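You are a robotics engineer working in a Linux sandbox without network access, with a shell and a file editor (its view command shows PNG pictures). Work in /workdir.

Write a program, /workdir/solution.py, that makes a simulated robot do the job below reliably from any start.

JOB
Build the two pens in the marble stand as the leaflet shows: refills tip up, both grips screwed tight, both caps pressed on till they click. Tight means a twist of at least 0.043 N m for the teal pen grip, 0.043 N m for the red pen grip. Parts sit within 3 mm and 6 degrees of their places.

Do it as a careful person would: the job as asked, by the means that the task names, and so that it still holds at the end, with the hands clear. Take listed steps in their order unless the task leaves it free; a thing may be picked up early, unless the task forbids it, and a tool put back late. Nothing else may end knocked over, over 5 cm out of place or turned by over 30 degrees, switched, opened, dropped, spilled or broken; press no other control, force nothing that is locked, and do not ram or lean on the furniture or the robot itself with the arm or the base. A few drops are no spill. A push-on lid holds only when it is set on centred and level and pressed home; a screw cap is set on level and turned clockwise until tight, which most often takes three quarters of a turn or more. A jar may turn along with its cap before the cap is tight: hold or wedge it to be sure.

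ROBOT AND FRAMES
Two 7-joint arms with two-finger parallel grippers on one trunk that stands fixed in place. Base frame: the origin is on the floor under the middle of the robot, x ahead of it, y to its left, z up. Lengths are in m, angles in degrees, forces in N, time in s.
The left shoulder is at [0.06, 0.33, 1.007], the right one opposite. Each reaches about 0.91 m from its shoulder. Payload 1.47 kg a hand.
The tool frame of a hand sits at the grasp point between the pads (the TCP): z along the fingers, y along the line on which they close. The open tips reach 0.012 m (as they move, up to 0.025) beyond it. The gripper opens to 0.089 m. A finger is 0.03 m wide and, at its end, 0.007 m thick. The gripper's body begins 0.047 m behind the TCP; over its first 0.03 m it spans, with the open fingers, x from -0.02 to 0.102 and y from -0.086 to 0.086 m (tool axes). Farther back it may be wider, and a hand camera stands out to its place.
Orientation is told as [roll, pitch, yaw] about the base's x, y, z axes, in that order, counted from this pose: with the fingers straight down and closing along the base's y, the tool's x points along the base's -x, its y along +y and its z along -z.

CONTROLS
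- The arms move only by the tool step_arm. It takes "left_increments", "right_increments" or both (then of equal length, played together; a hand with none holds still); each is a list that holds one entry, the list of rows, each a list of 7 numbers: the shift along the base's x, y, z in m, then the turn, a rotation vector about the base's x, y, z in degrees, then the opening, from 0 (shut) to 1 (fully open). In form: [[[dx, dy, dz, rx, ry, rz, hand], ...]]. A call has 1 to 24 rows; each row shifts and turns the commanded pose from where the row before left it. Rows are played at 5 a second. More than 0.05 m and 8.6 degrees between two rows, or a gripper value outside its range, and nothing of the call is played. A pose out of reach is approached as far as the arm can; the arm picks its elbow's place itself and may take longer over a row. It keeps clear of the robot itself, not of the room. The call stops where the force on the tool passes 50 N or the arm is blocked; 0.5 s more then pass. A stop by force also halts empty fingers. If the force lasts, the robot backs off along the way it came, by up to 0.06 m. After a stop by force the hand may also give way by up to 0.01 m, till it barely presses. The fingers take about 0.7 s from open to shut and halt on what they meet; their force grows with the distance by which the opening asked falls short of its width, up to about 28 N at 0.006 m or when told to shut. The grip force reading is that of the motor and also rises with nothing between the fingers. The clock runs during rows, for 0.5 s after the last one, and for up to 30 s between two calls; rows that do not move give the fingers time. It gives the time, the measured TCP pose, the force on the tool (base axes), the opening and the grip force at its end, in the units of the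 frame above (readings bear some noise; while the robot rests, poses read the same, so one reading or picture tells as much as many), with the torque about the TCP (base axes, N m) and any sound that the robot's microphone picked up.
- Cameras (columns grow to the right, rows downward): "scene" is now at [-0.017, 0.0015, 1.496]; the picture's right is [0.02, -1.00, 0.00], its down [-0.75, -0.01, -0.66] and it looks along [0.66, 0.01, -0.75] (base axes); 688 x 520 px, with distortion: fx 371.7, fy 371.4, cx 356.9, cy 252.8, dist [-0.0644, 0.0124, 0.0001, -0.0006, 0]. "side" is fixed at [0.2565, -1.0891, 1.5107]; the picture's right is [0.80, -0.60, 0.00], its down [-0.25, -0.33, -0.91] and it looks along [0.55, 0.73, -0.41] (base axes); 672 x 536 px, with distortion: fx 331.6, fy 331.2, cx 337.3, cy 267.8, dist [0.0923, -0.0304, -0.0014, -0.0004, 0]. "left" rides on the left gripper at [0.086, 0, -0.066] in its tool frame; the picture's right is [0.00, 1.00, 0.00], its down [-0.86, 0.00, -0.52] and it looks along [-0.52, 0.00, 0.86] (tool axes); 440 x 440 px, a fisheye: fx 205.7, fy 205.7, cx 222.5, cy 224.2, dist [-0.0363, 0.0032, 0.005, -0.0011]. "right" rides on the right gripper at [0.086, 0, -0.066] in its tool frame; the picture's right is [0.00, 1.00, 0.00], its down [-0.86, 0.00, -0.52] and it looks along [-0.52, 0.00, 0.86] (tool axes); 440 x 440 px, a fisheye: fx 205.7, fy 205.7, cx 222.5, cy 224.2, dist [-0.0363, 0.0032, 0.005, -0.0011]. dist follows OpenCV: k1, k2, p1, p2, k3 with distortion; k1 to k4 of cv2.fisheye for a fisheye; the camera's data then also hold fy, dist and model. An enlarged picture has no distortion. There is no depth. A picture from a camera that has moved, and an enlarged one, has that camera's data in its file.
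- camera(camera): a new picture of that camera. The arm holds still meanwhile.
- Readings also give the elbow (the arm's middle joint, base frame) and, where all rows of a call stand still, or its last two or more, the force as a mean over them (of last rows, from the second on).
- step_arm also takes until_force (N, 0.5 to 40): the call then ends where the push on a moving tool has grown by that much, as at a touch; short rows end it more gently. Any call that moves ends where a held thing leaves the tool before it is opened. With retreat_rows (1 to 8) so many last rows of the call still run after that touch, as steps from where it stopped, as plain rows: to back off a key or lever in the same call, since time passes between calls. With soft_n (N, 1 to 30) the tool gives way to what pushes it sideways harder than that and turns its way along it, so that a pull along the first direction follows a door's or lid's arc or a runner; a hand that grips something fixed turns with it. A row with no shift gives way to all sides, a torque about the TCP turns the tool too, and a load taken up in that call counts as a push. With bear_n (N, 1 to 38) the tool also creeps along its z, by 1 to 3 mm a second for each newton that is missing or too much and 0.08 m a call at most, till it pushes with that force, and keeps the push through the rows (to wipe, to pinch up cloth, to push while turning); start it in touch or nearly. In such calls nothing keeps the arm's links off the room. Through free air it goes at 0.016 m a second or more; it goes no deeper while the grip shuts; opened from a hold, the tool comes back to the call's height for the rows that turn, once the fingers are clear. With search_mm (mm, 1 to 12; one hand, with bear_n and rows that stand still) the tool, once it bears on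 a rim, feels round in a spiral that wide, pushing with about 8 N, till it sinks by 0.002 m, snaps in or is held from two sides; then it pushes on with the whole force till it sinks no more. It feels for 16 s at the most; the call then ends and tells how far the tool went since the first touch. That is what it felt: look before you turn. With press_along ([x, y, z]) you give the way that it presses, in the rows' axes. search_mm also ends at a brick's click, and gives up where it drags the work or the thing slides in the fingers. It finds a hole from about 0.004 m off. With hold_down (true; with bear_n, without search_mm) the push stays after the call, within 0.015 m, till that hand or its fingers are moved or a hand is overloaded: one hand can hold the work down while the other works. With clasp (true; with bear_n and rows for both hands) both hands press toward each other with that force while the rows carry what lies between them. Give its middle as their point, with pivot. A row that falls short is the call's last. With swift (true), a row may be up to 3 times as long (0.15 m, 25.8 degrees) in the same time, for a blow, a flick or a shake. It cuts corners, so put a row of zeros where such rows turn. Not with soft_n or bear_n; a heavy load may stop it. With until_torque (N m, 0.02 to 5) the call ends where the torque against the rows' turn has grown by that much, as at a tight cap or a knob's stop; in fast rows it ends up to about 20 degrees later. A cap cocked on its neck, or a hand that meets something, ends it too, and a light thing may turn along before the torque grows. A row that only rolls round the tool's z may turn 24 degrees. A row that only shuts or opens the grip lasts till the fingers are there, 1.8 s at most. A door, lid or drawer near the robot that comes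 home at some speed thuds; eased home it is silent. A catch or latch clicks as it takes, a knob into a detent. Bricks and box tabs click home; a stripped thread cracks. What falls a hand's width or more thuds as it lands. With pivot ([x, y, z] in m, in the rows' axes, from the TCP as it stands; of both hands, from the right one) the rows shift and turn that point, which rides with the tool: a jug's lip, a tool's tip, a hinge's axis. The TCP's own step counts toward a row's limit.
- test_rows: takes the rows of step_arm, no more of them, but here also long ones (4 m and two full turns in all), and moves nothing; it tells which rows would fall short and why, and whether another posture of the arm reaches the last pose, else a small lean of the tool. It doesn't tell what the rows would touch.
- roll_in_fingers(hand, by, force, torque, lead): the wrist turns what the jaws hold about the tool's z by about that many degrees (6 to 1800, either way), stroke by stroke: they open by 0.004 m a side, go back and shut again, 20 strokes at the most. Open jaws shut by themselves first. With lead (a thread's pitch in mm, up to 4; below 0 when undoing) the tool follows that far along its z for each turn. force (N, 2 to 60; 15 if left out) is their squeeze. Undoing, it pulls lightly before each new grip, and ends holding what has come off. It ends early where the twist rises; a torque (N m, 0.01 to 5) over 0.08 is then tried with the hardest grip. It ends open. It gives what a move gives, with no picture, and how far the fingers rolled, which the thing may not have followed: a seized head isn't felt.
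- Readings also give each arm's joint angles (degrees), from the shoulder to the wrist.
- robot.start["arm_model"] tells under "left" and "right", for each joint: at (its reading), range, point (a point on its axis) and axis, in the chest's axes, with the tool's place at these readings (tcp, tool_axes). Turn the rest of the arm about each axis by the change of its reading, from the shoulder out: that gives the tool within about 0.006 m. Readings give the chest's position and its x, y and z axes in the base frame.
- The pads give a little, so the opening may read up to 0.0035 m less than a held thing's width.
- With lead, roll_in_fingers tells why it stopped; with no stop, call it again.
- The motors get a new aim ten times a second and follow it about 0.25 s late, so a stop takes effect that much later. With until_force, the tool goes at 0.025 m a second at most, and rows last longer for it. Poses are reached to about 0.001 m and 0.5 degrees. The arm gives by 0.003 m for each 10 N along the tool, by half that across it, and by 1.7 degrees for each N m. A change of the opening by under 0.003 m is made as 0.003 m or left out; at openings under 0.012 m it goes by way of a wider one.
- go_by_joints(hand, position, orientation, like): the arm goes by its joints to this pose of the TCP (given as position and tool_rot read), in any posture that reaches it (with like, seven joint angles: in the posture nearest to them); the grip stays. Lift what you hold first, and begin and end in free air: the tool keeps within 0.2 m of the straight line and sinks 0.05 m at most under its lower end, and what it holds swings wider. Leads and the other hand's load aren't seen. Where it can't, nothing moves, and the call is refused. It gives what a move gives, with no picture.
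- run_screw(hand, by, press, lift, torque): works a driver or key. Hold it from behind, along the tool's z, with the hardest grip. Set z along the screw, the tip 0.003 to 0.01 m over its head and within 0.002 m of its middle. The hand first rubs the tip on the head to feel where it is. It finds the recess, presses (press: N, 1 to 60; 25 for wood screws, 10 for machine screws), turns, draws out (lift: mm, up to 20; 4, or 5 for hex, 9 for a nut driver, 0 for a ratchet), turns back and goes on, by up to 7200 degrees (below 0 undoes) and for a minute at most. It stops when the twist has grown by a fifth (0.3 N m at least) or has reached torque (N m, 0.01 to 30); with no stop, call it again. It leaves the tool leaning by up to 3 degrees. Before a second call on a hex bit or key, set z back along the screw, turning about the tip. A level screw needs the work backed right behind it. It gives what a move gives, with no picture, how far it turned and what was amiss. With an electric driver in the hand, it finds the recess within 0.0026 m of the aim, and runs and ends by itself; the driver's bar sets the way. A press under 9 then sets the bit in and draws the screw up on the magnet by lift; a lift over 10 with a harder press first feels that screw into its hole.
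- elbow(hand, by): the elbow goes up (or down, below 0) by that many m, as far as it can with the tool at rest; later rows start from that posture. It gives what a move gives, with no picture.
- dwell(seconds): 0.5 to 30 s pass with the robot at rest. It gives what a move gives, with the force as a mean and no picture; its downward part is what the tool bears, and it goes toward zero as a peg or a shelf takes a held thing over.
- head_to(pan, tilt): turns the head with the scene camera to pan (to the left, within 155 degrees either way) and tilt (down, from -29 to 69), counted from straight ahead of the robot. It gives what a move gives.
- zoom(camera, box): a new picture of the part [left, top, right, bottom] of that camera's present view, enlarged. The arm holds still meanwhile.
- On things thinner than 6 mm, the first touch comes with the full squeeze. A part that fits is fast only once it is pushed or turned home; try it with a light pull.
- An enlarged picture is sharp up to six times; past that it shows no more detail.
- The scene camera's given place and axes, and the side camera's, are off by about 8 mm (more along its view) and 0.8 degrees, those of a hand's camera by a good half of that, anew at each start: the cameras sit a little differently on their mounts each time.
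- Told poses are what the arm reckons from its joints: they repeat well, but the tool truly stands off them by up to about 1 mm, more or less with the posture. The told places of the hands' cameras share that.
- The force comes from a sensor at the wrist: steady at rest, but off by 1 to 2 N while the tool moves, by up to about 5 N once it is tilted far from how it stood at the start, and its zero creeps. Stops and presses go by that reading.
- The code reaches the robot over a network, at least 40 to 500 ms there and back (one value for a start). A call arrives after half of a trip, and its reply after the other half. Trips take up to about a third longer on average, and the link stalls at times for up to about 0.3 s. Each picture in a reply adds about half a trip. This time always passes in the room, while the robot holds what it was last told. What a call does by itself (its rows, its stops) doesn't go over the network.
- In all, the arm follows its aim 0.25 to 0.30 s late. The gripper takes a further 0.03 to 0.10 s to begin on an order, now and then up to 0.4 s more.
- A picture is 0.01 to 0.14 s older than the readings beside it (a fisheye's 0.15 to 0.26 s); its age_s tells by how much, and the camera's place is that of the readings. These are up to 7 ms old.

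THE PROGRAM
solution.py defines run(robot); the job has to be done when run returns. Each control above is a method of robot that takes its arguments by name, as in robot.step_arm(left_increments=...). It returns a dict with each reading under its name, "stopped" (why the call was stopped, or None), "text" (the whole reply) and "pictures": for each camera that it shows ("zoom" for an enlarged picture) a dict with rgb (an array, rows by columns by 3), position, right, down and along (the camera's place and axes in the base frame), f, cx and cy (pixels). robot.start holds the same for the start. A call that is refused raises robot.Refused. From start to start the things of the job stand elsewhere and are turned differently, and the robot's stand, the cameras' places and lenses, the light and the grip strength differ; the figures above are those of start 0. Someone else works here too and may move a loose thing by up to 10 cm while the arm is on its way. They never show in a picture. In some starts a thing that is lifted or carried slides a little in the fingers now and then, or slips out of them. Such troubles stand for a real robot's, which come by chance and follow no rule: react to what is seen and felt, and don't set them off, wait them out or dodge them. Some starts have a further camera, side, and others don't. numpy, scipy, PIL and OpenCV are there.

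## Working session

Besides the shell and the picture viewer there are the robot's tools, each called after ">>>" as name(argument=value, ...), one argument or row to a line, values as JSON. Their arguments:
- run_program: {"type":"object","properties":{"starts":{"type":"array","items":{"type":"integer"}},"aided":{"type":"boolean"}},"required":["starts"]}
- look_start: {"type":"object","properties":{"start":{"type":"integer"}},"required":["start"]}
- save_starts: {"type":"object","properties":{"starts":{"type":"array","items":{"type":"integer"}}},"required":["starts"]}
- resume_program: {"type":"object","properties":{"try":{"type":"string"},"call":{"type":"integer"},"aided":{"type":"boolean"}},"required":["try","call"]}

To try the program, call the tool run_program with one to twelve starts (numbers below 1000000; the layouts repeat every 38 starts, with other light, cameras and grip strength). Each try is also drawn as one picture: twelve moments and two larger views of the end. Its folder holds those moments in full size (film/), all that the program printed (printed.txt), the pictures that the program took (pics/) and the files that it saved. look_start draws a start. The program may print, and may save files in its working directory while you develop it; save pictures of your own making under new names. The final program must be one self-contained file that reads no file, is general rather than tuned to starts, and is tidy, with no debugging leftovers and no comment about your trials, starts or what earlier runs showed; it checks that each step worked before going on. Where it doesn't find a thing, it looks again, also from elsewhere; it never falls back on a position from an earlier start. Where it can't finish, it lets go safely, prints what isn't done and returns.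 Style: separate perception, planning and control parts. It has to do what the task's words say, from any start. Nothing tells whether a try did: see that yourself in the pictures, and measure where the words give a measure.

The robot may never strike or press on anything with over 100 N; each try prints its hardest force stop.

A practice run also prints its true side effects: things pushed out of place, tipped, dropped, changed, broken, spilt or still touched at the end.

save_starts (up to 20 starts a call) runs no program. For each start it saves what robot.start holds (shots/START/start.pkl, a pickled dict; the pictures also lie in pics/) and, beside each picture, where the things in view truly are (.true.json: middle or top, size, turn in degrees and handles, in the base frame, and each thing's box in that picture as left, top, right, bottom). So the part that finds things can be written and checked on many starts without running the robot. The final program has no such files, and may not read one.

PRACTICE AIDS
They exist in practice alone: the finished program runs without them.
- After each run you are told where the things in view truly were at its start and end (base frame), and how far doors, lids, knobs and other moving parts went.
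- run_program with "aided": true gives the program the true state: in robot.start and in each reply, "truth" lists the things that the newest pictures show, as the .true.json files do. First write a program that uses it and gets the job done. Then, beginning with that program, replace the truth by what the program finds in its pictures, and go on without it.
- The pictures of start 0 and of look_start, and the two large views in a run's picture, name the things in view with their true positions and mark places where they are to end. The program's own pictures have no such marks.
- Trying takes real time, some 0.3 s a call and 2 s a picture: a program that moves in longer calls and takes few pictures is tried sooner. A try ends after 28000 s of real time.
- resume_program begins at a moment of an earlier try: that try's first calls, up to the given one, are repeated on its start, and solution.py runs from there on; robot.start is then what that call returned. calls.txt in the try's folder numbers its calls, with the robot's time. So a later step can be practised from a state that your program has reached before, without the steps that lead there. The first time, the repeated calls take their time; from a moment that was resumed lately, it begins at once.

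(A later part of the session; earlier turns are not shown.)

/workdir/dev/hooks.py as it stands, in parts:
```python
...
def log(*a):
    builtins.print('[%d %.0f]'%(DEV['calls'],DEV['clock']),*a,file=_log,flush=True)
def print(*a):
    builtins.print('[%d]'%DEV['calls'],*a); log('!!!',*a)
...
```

>>> run_program(
  starts=[153,158,161,164,165,166,168,169,172,173,179,184],
  aided=true,
)

```text
start 153: the program ran to its end; ended at 1116 s after 574 calls; force stops 0; side effects: none; picture: runs/027_start153/film.png
truly, at the start (base frame, m): teal pen barrel middle [0.661, 0.224, 0.794], turned -79.0 degrees; brass ring middle [0.612, 0.029, 0.744], turned 177.0 degrees; pen refill middle [0.597, 0.264, 0.809], turned -79.0 degrees; red pen barrel middle [0.651, 0.275, 0.794], turned -79.0 degrees; brass ring middle [0.531, 0.035, 0.744], turned 31.0 degrees; pen refill middle [0.607, 0.213, 0.809], turned -79.0 degrees; teal pen grip middle [0.543, 0.253, 0.78], turned -79.0 degrees; teal pen cap middle [0.555, -0.043, 0.748], turned -65.0 degrees; red pen grip middle [0.553, 0.202, 0.78], turned -79.0 degrees; red pen cap middle [0.699, -0.096, 0.756], turned 19.0 degrees; barrel rack middle [0.602, 0.239, 0.754], turned -79.0 degrees; peg board middle [0.687, -0.156, 0.752], turned -90.0 degrees; marble pen stand middle [0.72, 0.035, 0.76], turned -90.0 degrees
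truly, at the end (base frame, m): teal pen barrel middle [0.717, 0.08, 0.796], turned -90.0 degrees; brass ring middle [0.717, 0.081, 0.84], turned -179.0 degrees; pen refill middle [0.718, -0.009, 0.816], turned -104.0 degrees; red pen barrel middle [0.719, -0.01, 0.796], turned -89.0 degrees; brass ring middle [0.719, -0.009, 0.84], turned 19.0 degrees; pen refill middle [0.717, 0.08, 0.816], turned -97.0 degrees; teal pen grip middle [0.717, 0.08, 0.856], turned -114.0 degrees; teal pen cap middle [0.716, 0.08, 0.87], turned -92.0 degrees; red pen grip middle [0.719, -0.01, 0.856], turned -99.0 degrees; red pen cap middle [0.718, -0.01, 0.87], turned -88.0 degrees
[410] Trouble with getting the teal pen's cap put in place: the left hand did not arrive: stopped in row 20 (left hand): the held thing left the tool; the commanded pose is now the measured one.
clock 1115.5 calls 574

start 158: the program ran to its end; ended at 1315 s after 587 calls; force stops 0; side effects: none; picture: runs/027_start158/film.png
truly, at the start (base frame, m): teal pen barrel middle [0.738, 0.169, 0.794], turned -89.0 degrees; brass ring middle [0.803, 0.105, 0.744], turned 151.0 degrees; pen refill middle [0.683, 0.221, 0.809], turned -89.0 degrees; red pen barrel middle [0.738, 0.221, 0.794], turned -89.0 degrees; brass ring middle [0.747, -0.144, 0.744], turned 62.0 degrees; pen refill middle [0.683, 0.169, 0.809], turned -89.0 degrees; teal pen grip middle [0.628, 0.22, 0.78], turned -89.0 degrees; teal pen cap middle [0.61, -0.216, 0.748], turned 144.0 degrees; red pen grip middle [0.628, 0.168, 0.78], turned -89.0 degrees; red pen cap middle [0.634, -0.108, 0.761], turned 71.0 degrees; barrel rack middle [0.683, 0.195, 0.754], turned -89.0 degrees
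truly, at the end (base frame, m): teal pen barrel middle [0.768, 0.029, 0.796], turned -92.0 degrees; brass ring middle [0.766, -0.061, 0.84], turned 160.0 degrees; pen refill middle [0.766, -0.061, 0.816], turned -74.0 degrees; red pen barrel middle [0.765, -0.061, 0.796], turned -92.0 degrees; brass ring middle [0.769, 0.028, 0.84], turned 37.0 degrees; pen refill middle [0.768, 0.029, 0.816], turned -108.0 degrees; teal pen grip middle [0.768, 0.029, 0.856], turned -114.0 degrees; teal pen cap middle [0.767, 0.028, 0.87], turned -87.0 degrees; red pen grip middle [0.765, -0.061, 0.856], turned -111.0 degrees; red pen cap middle [0.764, -0.061, 0.87], turned -91.0 degrees
clock 1314.6 calls 587

start 161: the program ran to its end; ended at 941 s after 529 calls; force stops 0; side effects: none; picture: runs/027_start161/film.png
truly, at the start (base frame, m): teal pen barrel middle [0.686, 0.082, 0.794], turned -91.0 degrees; brass ring middle [0.711, -0.289, 0.744], turned -172.0 degrees; pen refill middle [0.632, 0.135, 0.809], turned -91.0 degrees; red pen barrel middle [0.687, 0.134, 0.794], turned -91.0 degrees; brass ring middle [0.638, -0.081, 0.744], turned 84.0 degrees; pen refill middle [0.631, 0.083, 0.809], turned -91.0 degrees; teal pen grip middle [0.577, 0.136, 0.78], turned -91.0 degrees; teal pen cap middle [0.596, -0.288, 0.76], turned 87.0 degrees; red pen grip middle [0.576, 0.084, 0.78], turned -91.0 degrees; red pen cap middle [0.564, -0.215, 0.748], turned -2.0 degrees; barrel rack middle [0.632, 0.109, 0.754], turned -91.0 degrees
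truly, at the end (base frame, m): teal pen barrel middle [0.72, -0.07, 0.796], turned -90.0 degrees; brass ring middle [0.72, -0.16, 0.84], turned -156.0 degrees; pen refill middle [0.719, -0.16, 0.816], turned -116.0 degrees; red pen barrel middle [0.72, -0.16, 0.796], turned -90.0 degrees; brass ring middle [0.72, -0.07, 0.84], turned 71.0 degrees; pen refill middle [0.72, -0.07, 0.816], turned -106.0 degrees; teal pen grip middle [0.72, -0.07, 0.856], turned -121.0 degrees; teal pen cap middle [0.719, -0.07, 0.87], turned -89.0 degrees; red pen grip middle [0.72, -0.16, 0.856], turned -99.0 degrees; red pen cap middle [0.719, -0.16, 0.87], turned -90.0 degrees; leaflet middle [0.596, 0.58, 0.873], turned 90.0 degrees
clock 941.1 calls 529

start 164: the program ran to its end; ended at 1282 s after 597 calls; force stops 0; side effects: none; picture: runs/027_start164/film.png
truly, at the start (base frame, m): teal pen barrel middle [0.552, 0.181, 0.794], turned -96.0 degrees; brass ring middle [0.594, -0.081, 0.744], turned -162.0 degrees; pen refill middle [0.503, 0.239, 0.809], turned -96.0 degrees; red pen barrel middle [0.558, 0.233, 0.794], turned -96.0 degrees; brass ring middle [0.416, 0.007, 0.744], turned -46.0 degrees; pen refill middle [0.497, 0.187, 0.809], turned -96.0 degrees; teal pen grip middle [0.448, 0.245, 0.78], turned -96.0 degrees; teal pen cap middle [0.532, 0.09, 0.748], turned -57.0 degrees; red pen grip middle [0.443, 0.193, 0.78], turned -96.0 degrees; red pen cap middle [0.534, -0.204, 0.76], turned 62.0 degrees; marble pen stand middle [0.62, 0.035, 0.76], turned -90.0 degrees; peg board middle [0.577, -0.172, 0.752], turned -90.0 degrees; leaflet middle [0.793, 0.002, 0.873], turned -92.0 degrees; barrel rack middle [0.5, 0.213,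 0.754], turned -96.0 degrees
truly, at the end (base frame, m): teal pen barrel middle [0.62, 0.08, 0.796], turned -90.0 degrees; brass ring middle [0.62, -0.01, 0.84], turned 117.0 degrees; pen refill middle [0.62, 0.08, 0.816], turned -92.0 degrees; red pen barrel middle [0.62, -0.01, 0.796], turned -151.0 degrees; brass ring middle [0.62, 0.079, 0.84], turned -134.0 degrees; pen refill middle [0.62, -0.01, 0.816], turned 14.0 degrees; teal pen grip middle [0.62, 0.08, 0.856], turned -109.0 degrees; teal pen cap middle [0.619, 0.08, 0.87], turned -88.0 degrees; red pen grip middle [0.62, -0.01, 0.856], turned -121.0 degrees; red pen cap middle [0.619, -0.01, 0.87], turned -90.0 degrees; leaflet middle [0.496, 0.73, 0.873], turned 90.0 degrees
[206] Trouble with getting the red pen's refill put in place: the right hand did not arrive: stopped in row 15 (right hand): the held thing left the tool; the commanded pose is now the measured one.
[247] Trouble with getting the red pen's refill put in place: the fingers met something beside the refill.
clock 1282.2 calls 597

start 165: the program ran to its end; ended at 1033 s after 516 calls; force stops 0; side effects: none; picture: runs/027_start165/film.png
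truly, at the start (base frame, m): teal pen barrel middle [0.641, 0.243, 0.794], turned -65.0 degrees; pen refill middle [0.57, 0.267, 0.809], turned -65.0 degrees; red pen barrel middle [0.619, 0.29, 0.794], turned -65.0 degrees; brass ring middle [0.603, -0.17, 0.744], turned 115.0 degrees; pen refill middle [0.592, 0.22, 0.809], turned -65.0 degrees; teal pen grip middle [0.52, 0.244, 0.78], turned -65.0 degrees; teal pen cap middle [0.46, -0.052, 0.76], turned 106.0 degrees; red pen grip middle [0.542, 0.197, 0.78], turned -65.0 degrees; red pen cap middle [0.541, 0.125, 0.748], turned -99.0 degrees; peg board middle [0.507, -0.085, 0.752], turned -90.0 degrees; marble pen stand middle [0.67, 0.035, 0.76], turned -90.0 degrees; barrel rack middle [0.581, 0.244, 0.754], turned -65.0 degrees
truly, at the end (base frame, m): teal pen barrel middle [0.67, 0.08, 0.796], turned -90.0 degrees; brass ring middle [0.67, 0.08, 0.84], turned -168.0 degrees; pen refill middle [0.67, 0.08, 0.816], turned -73.0 degrees; red pen barrel middle [0.67, -0.01, 0.796], turned -90.0 degrees; brass ring middle [0.67, -0.01, 0.84], turned 121.0 degrees; pen refill middle [0.67, -0.01, 0.816], turned -83.0 degrees; teal pen grip middle [0.67, 0.08, 0.856], turned -76.0 degrees; teal pen cap middle [0.669, 0.08, 0.87], turned -91.0 degrees; red pen grip middle [0.67, -0.01, 0.856], turned -89.0 degrees; red pen cap middle [0.669, -0.01, 0.87], turned -88.0 degrees; leaflet middle [0.546, 0.73, 0.873], turned 90.0 degrees
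[150] Trouble with getting the red pen's ring put in place: the ring is not where it was.
clock 1032.4 calls 516

start 166: the program ran to its end; ended at 1013 s after 617 calls; force stops 0; side effects: none; picture: runs/027_start166/film.png
truly, at the start (base frame, m): teal pen barrel middle [0.625, 0.097, 0.794], turned -123.0 degrees; brass ring middle [0.429, -0.019, 0.744], turned -110.0 degrees; pen refill middle [0.607, 0.17, 0.809], turned -123.0 degrees; red pen barrel middle [0.654, 0.141, 0.794], turned -123.0 degrees; brass ring middle [0.542, -0.326, 0.744], turned -130.0 degrees; pen refill middle [0.579, 0.127, 0.809], turned -123.0 degrees; teal pen grip middle [0.561, 0.2, 0.78], turned -123.0 degrees; teal pen cap middle [0.51, -0.163, 0.748], turned 47.0 degrees; red pen grip middle [0.533, 0.157, 0.78], turned -123.0 degrees; red pen cap middle [0.616, -0.267, 0.75], turned -34.0 degrees; barrel rack middle [0.593, 0.149, 0.754], turned -123.0 degrees; peg board middle [0.534, -0.253, 0.752], turned -88.0 degrees; marble pen stand middle [0.62, -0.065, 0.76], turned -90.0 degrees; diamond border block middle [0.66, 0.36, 0.752], turned 89.0 degrees; letter w block middle [0.729, 0.284, 0.752], turned 86.0 degrees; leaflet middle [0.81, -0.041, 0.873], turned -92.0 degrees
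truly, at the end (base frame, m): teal pen barrel middle [0.62, -0.02, 0.796], turned -150.0 degrees; brass ring middle [0.62, -0.02, 0.84], turned -139.0 degrees; pen refill middle [0.62, -0.11, 0.816], turned -148.0 degrees; red pen barrel middle [0.62, -0.11, 0.796], turned -155.0 degrees; brass ring middle [0.62, -0.11, 0.84], turned -39.0 degrees; pen refill middle [0.62, -0.02, 0.816], turned -135.0 degrees; teal pen grip middle [0.62, -0.02, 0.856], turned -143.0 degrees; teal pen cap middle [0.619, -0.02, 0.87], turned -88.0 degrees; red pen grip middle [0.62, -0.11, 0.856], turned -145.0 degrees; red pen cap middle [0.619, -0.11, 0.87], turned -92.0 degrees; leaflet middle [0.496, 0.63, 0.873], turned 90.0 degrees
[124] Trouble with getting the teal pen's ring put in place: the ring is not where it was.
[175] Trouble with getting the red pen's ring put in place: no hand can get at the part.
[199] Trouble with getting the red pen's ring put in place: no hand can get at the part.
clock 1013.1 calls 617

start 168: the program ran to its end; ended at 1012 s after 536 calls; force stops 0; side effects: none; picture: runs/027_start168/film.png
truly, at the start (base frame, m): teal pen barrel middle [0.655, 0.2, 0.794], turned -120.0 degrees; brass ring middle [0.66, -0.144, 0.756], turned -117.0 degrees; pen refill middle [0.634, 0.273, 0.809], turned -120.0 degrees; red pen barrel middle [0.681, 0.245, 0.794], turned -120.0 degrees; brass ring middle [0.516, -0.088, 0.744], turned -68.0 degrees; pen refill middle [0.607, 0.228, 0.809], turned -120.0 degrees; teal pen grip middle [0.586, 0.3, 0.78], turned -120.0 degrees; teal pen cap middle [0.533, 0.143, 0.748], turned 86.0 degrees; red pen grip middle [0.56, 0.255, 0.78], turned -120.0 degrees; red pen cap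 middle [0.528, 0.07, 0.748], turned -54.0 degrees; barrel rack middle [0.62, 0.25, 0.754], turned -120.0 degrees; marble pen stand middle [0.67, 0.035, 0.76], turned -90.0 degrees; peg board middle [0.65, -0.132, 0.752], turned -104.0 degrees; diamond border block middle [0.71, 0.46, 0.752], turned 89.0 degrees
truly, at the end (base frame, m): teal pen barrel middle [0.67, 0.08, 0.796], turned -90.0 degrees; brass ring middle [0.67, -0.01, 0.84], turned 152.0 degrees; pen refill middle [0.67, -0.011, 0.816], turned -132.0 degrees; red pen barrel middle [0.67, -0.01, 0.796], turned -90.0 degrees; brass ring middle [0.67, 0.08, 0.84], turned -39.0 degrees; pen refill middle [0.67, 0.08, 0.816], turned -131.0 degrees; teal pen grip middle [0.67, 0.08, 0.856], turned -110.0 degrees; teal pen cap middle [0.669, 0.08, 0.87], turned -90.0 degrees; red pen grip middle [0.67, -0.01, 0.856], turned -150.0 degrees; red pen cap middle [0.669, -0.01, 0.87], turned -91.0 degrees; leaflet middle [0.546, 0.73, 0.873], turned 90.0 degrees
clock 1012.0 calls 536

start 169: the program ran to its end; ended at 1092 s after 593 calls; force stops 0; side effects: none; picture: runs/027_start169/film.png
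truly, at the start (base frame, m): teal pen barrel middle [0.684, 0.049, 0.794], turned -114.0 degrees; brass ring middle [0.59, -0.303, 0.744], turned 180.0 degrees; pen refill middle [0.654, 0.119, 0.809], turned -114.0 degrees; red pen barrel middle [0.704, 0.097, 0.794], turned -114.0 degrees; brass ring middle [0.687, -0.322, 0.756], turned -82.0 degrees; pen refill middle [0.633, 0.071, 0.809], turned -114.0 degrees; teal pen grip middle [0.604, 0.141, 0.78], turned -114.0 degrees; teal pen cap middle [0.493, -0.222, 0.748], turned -122.0 degrees; red pen grip middle [0.583, 0.093, 0.78], turned -114.0 degrees; red pen cap middle [0.486, -0.039, 0.748], turned -22.0 degrees; marble pen stand middle [0.67, -0.115, 0.76], turned -90.0 degrees; peg board middle [0.679, -0.277, 0.752], turned -92.0 degrees; barrel rack middle [0.644, 0.095, 0.754], turned -114.0 degrees
truly, at the end (base frame, m): teal pen barrel middle [0.67, -0.07, 0.796], turned -150.0 degrees; brass ring middle [0.67, -0.07, 0.84], turned -160.0 degrees; pen refill middle [0.67, -0.16, 0.816], turned -130.0 degrees; red pen barrel middle [0.67, -0.16, 0.796], turned -150.0 degrees; brass ring middle [0.67, -0.16, 0.84], turned -103.0 degrees; pen refill middle [0.67, -0.07, 0.816], turned -120.0 degrees; teal pen grip middle [0.67, -0.07, 0.856], turned -126.0 degrees; teal pen cap middle [0.669, -0.07, 0.87], turned -88.0 degrees; red pen grip middle [0.67, -0.16, 0.856], turned -124.0 degrees; red pen cap middle [0.669, -0.16, 0.87], turned -90.0 degrees; leaflet middle [0.546, 0.58, 0.873], turned 90.0 degrees
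[138] Trouble with getting the red pen's ring put in place: no hand can get at the part.
[462] Trouble with getting the red pen's cap put in place: the left hand did not arrive: stopped in row 9 (left hand): the held thing left the tool; the commanded pose is now the measured one.
clock 1092.1 calls 593

start 172: the program ran to its end; ended at 1034 s after 570 calls; force stops 0; side effects: none; picture: runs/027_start172/film.png
truly, at the start (base frame, m): teal pen barrel middle [0.749, 0.172, 0.794], turned -116.0 degrees; brass ring middle [0.692, -0.153, 0.756], turned 53.0 degrees; pen refill middle [0.722, 0.243, 0.809], turned -116.0 degrees; red pen barrel middle [0.772, 0.219, 0.794], turned -116.0 degrees; brass ring middle [0.6, 0.112, 0.744], turned 29.0 degrees; pen refill middle [0.699, 0.196, 0.809], turned -116.0 degrees; teal pen grip middle [0.673, 0.267, 0.78], turned -116.0 degrees; teal pen cap middle [0.63, -0.083, 0.748], turned -117.0 degrees; red pen grip middle [0.65, 0.22, 0.78], turned -116.0 degrees; red pen cap middle [0.646, 0.006, 0.748], turned -150.0 degrees; peg board middle [0.744, -0.142, 0.752], turned -82.0 degrees; marble pen stand middle [0.77, 0.035, 0.76], turned -90.0 degrees; barrel rack middle [0.711, 0.219, 0.754], turned -116.0 degrees
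truly, at the end (base frame, m): teal pen barrel middle [0.77, 0.08, 0.796], turned -90.0 degrees; brass ring middle [0.77, 0.079, 0.84], turned 96.0 degrees; pen refill middle [0.77, -0.011, 0.816], turned -121.0 degrees; red pen barrel middle [0.77, -0.01, 0.796], turned -91.0 degrees; brass ring middle [0.77, -0.011, 0.84], turned 12.0 degrees; pen refill middle [0.77, 0.079, 0.816], turned -117.0 degrees; teal pen grip middle [0.77, 0.08, 0.856], turned -164.0 degrees; teal pen cap middle [0.769, 0.08, 0.87], turned -91.0 degrees; red pen grip middle [0.77, -0.01, 0.856], turned -140.0 degrees; red pen cap middle [0.769, -0.01, 0.87], turned -91.0 degrees
clock 1033.8 calls 570

start 173: the program ran to its end; ended at 1097 s after 535 calls; force stops 0; side effects: none; picture: runs/027_start173/film.png
truly, at the start (base frame, m): teal pen barrel middle [0.681, 0.162, 0.794], turned -122.0 degrees; brass ring middle [0.625, 0.038, 0.744], turned 145.0 degrees; pen refill middle [0.662, 0.235, 0.809], turned -122.0 degrees; red pen barrel middle [0.708, 0.206, 0.794], turned -122.0 degrees; brass ring middle [0.527, -0.203, 0.744], turned 68.0 degrees; pen refill middle [0.634, 0.191, 0.809], turned -122.0 degrees; teal pen grip middle [0.615, 0.264, 0.78], turned -122.0 degrees; teal pen cap middle [0.566, -0.076, 0.76], turned 165.0 degrees; red pen grip middle [0.588, 0.219, 0.78], turned -122.0 degrees; red pen cap middle [0.541, 0.068, 0.748], turned -152.0 degrees; peg board middle [0.588, -0.099, 0.752], turned -67.0 degrees; barrel rack middle [0.648, 0.213, 0.754], turned -122.0 degrees; marble pen stand middle [0.72, -0.015, 0.76], turned -90.0 degrees; diamond border block middle [0.76, 0.41, 0.752], turned 89.0 degrees
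truly, at the end (base frame, m): teal pen barrel middle [0.72, 0.03, 0.796], turned -90.0 degrees; brass ring middle [0.72, -0.06, 0.84], turned 135.0 degrees; pen refill middle [0.72, -0.061, 0.816], turned -134.0 degrees; red pen barrel middle [0.72, -0.06, 0.796], turned -91.0 degrees; brass ring middle [0.72, 0.03, 0.84], turned 94.0 degrees; pen refill middle [0.72, 0.03, 0.816], turned -132.0 degrees; teal pen grip middle [0.72, 0.03, 0.856], turned -141.0 degrees; teal pen cap middle [0.719, 0.03, 0.87], turned -91.0 degrees; red pen grip middle [0.72, -0.06, 0.856], turned -141.0 degrees; red pen cap middle [0.719, -0.06, 0.87], turned -89.0 degrees; leaflet middle [0.596, 0.68, 0.873], turned 90.0 degrees
clock 1096.4 calls 535

start 179: the program ran to its end; ended at 945 s after 525 calls; force stops 0; side effects: none; picture: runs/027_start179/film.png
truly, at the start (base frame, m): teal pen barrel middle [0.643, 0.168, 0.794], turned -101.0 degrees; brass ring middle [0.645, -0.125, 0.744], turned -80.0 degrees; pen refill middle [0.599, 0.229, 0.809], turned -101.0 degrees; red pen barrel middle [0.653, 0.219, 0.794], turned -101.0 degrees; brass ring middle [0.543, -0.12, 0.756], turned -44.0 degrees; pen refill middle [0.589, 0.178, 0.809], turned -101.0 degrees; teal pen grip middle [0.545, 0.24, 0.78], turned -101.0 degrees; teal pen cap middle [0.536, -0.176, 0.748], turned 33.0 degrees; red pen grip middle [0.535, 0.189, 0.78], turned -101.0 degrees; red pen cap middle [0.505, 0.076, 0.748], turned 57.0 degrees; peg board middle [0.536, -0.082, 0.752], turned -101.0 degrees; barrel rack middle [0.594, 0.204, 0.754], turned -101.0 degrees; marble pen stand middle [0.67, 0.035, 0.76], turned -90.0 degrees
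truly, at the end (base frame, m): teal pen barrel middle [0.668, 0.08, 0.796], turned -89.0 degrees; brass ring middle [0.668, 0.08, 0.84], turned -71.0 degrees; pen refill middle [0.668, 0.08, 0.816], turned -123.0 degrees; red pen barrel middle [0.669, -0.01, 0.796], turned -89.0 degrees; brass ring middle [0.669, -0.01, 0.84], turned -83.0 degrees; pen refill middle [0.669, -0.01, 0.816], turned -119.0 degrees; teal pen grip middle [0.668, 0.08, 0.856], turned -119.0 degrees; teal pen cap middle [0.666, 0.08, 0.87], turned -88.0 degrees; red pen grip middle [0.669, -0.01, 0.856], turned -119.0 degrees; red pen cap middle [0.668, -0.01, 0.87], turned -91.0 degrees; leaflet middle [0.546, 0.73, 0.873], turned 90.0 degrees
clock 944.6 calls 525

start 184: the program ran to its end; ended at 996 s after 535 calls; force stops 0; side effects: none; picture: runs/027_start184/film.png
truly, at the start (base frame, m): teal pen barrel middle [0.544, 0.129, 0.794], turned -120.0 degrees; brass ring middle [0.494, -0.053, 0.744], turned -85.0 degrees; pen refill middle [0.523, 0.201, 0.809], turned -120.0 degrees; red pen barrel middle [0.57, 0.173, 0.794], turned -120.0 degrees; brass ring middle [0.493, -0.101, 0.744], turned -29.0 degrees; pen refill middle [0.496, 0.156, 0.809], turned -120.0 degrees; teal pen grip middle [0.475, 0.229, 0.78], turned -120.0 degrees; teal pen cap middle [0.538, -0.263, 0.76], turned 138.0 degrees; red pen grip middle [0.449, 0.184, 0.78], turned -120.0 degrees; red pen cap middle [0.427, 0.035, 0.748], turned -129.0 degrees; barrel rack middle [0.509, 0.179, 0.754], turned -120.0 degrees; marble pen stand middle [0.62, -0.015, 0.76], turned -90.0 degrees; peg board middle [0.587, -0.214, 0.752], turned -86.0 degrees
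truly, at the end (base frame, m): teal pen barrel middle [0.62, 0.03, 0.796], turned -90.0 degrees; brass ring middle [0.621, -0.06, 0.84], turned -56.0 degrees; pen refill middle [0.619, 0.03, 0.816], turned -131.0 degrees; red pen barrel middle [0.62, -0.06, 0.796], turned -150.0 degrees; brass ring middle [0.62, 0.03, 0.84], turned -8.0 degrees; pen refill middle [0.62, -0.06, 0.816], turned -144.0 degrees; teal pen grip middle [0.62, 0.03, 0.856], turned -143.0 degrees; teal pen cap middle [0.619, 0.03, 0.87], turned -92.0 degrees; red pen grip middle [0.62, -0.06, 0.856], turned -151.0 degrees; red pen cap middle [0.619, -0.06, 0.87], turned -91.0 degrees; leaflet middle [0.496, 0.68, 0.873], turned 90.0 degrees
[362] Trouble with getting the teal pen's cap put in place: the cap is not where it was.
clock 995.6 calls 535
```

```bash
cd /workdir
cat dev/a15.py; for r in 153 158 179; do echo $r; python3 dev/a15.py 027_start$r marble | awk '{k=$0; sub(/^[0-9]+ /,"",k); if (k!=p) print; p=k}'; done
```

```text
exec(open('/workdir/dev/devlib.py').read())
V,F=load_run(sys.argv[1])
o=pickle.load(open('/workdir/runs/'+sys.argv[1]+'/dev.pkl','rb'))
last=None
for t in V.tags:
    for th in o['views'][t]['truth'] or []:
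        if sys.argv[2] in th['name']:
            k=(th['name'],th['centre'],th['yaw'],th.get('tilt'))
            if k!=last: print(t,k); last=k
153
6 ('marble pen stand', [0.72, 0.035, 0.76], -90.0, 0)
98 ('marble pen stand', [0.718, 0.035, 0.76], -89.0, 0)
158
12 ('marble pen stand', [0.77, -0.015, 0.76], -90.0, 0)
120 ('marble pen stand', [0.767, -0.016, 0.76], -92.0, 0)
179
6 ('marble pen stand', [0.67, 0.035, 0.76], -90.0, 0)
96 ('marble pen stand', [0.668, 0.035, 0.76], -89.0, 0)
```

```bash
cd /workdir; for r in runs/027_*; do python3 - $r <<'E'
import re,sys,numpy as np
L=open(sys.argv[1]+'/log.txt').read().split('\n'); step=''; out=[]
for l in L:
    m=re.search(r'>> (fit|screw|press|turn_clip) (.*)',l)
    if m: step=m.group(1)+' '+m.group(2).strip()
    m=re.match(r'\[(\d+) .* \. ([lr]) .* F (\[[^]]*\])',l)
    if m:
        F=eval(m.group(3)); h=np.hypot(*F[:2])
        if h>4.5: out.append((step,int(m.group(1)),round(h,1)))
best={}
for s,c,h in out:
    if h>best.get(s,(0,0))[1]: best[s]=(c,float(h))
print(sys.argv[1][-8:],best)
E
done
```

```text
start153 {'fit barrel teal': (93, 7.2)}
start158 {}
start161 {}
start164 {}
start165 {}
start166 {}
start168 {}
start169 {}
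start172 {}
start173 {}
start179 {}
start184 {}
```

```bash
cd /workdir && ls runs 2>/dev/null | tail -20; ls
```

```text
026_start122
026_start76
026_start77
026_start80
026_start82
026_start86
026_start91
026_start99
027_start153
027_start158
027_start161
027_start164
027_start165
027_start166
027_start168
027_start169
027_start172
027_start173
027_start179
027_start184
__pycache__
dev
pics
runs
shots
solution.py
src
start0
truthlib.py
```

```bash
cd /workdir && cat dev/lg.sh; cat dev/sub.py; wc -l src/*
```

```text
#!/bin/bash
# lg.sh RUN FROM TO [grep -v pattern]
awk -v a=$2 -v b=$3 '{n=substr($1,2)+0; if ($1 ~ /^\[/) keep=(n>=a && n<=b); if (keep) print}' /workdir/runs/$1/log.txt | grep -v "${4:-XXXX}" | sed 's/ T \[[^]]*\]//; s/np.float64//g; s/stopped in row//; s/the force on the tool changed by as much as was asked.*/FORCE/; s/, /,/g' | cut -c1-${W:-210}
def sub(f,a,b,n=1):
    f=f if '/' in f else __import__('glob').glob('/workdir/src/%s*'%f)[0]
    s=open(f).read(); assert s.count(a)>=1,(f,a); open(f,'w').write(s.replace(a,b) if n==0 else s.replace(a,b,n))
def between(f,a,z,b):
    """replace from the start of a up to (not including) z"""
    f=f if '/' in f else __import__('glob').glob('/workdir/src/%s*'%f)[0]
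    s=open(f).read(); i=s.index(a); j=s.index(z,i+1) if z else len(s); open(f,'w').write(s[:i]+b+s[j:])
    18 src/00_head.py
   136 src/10_geometry.py
   206 src/20_shapes.py
   126 src/25_world.py
   258 src/30_vision.py
   271 src/40_survey.py
    97 src/45_closeup.py
    71 src/50_kinematics.py
   349 src/60_planning.py
   160 src/70_control.py
   239 src/75_workshop.py
   324 src/80_job.py
  2255 total
```

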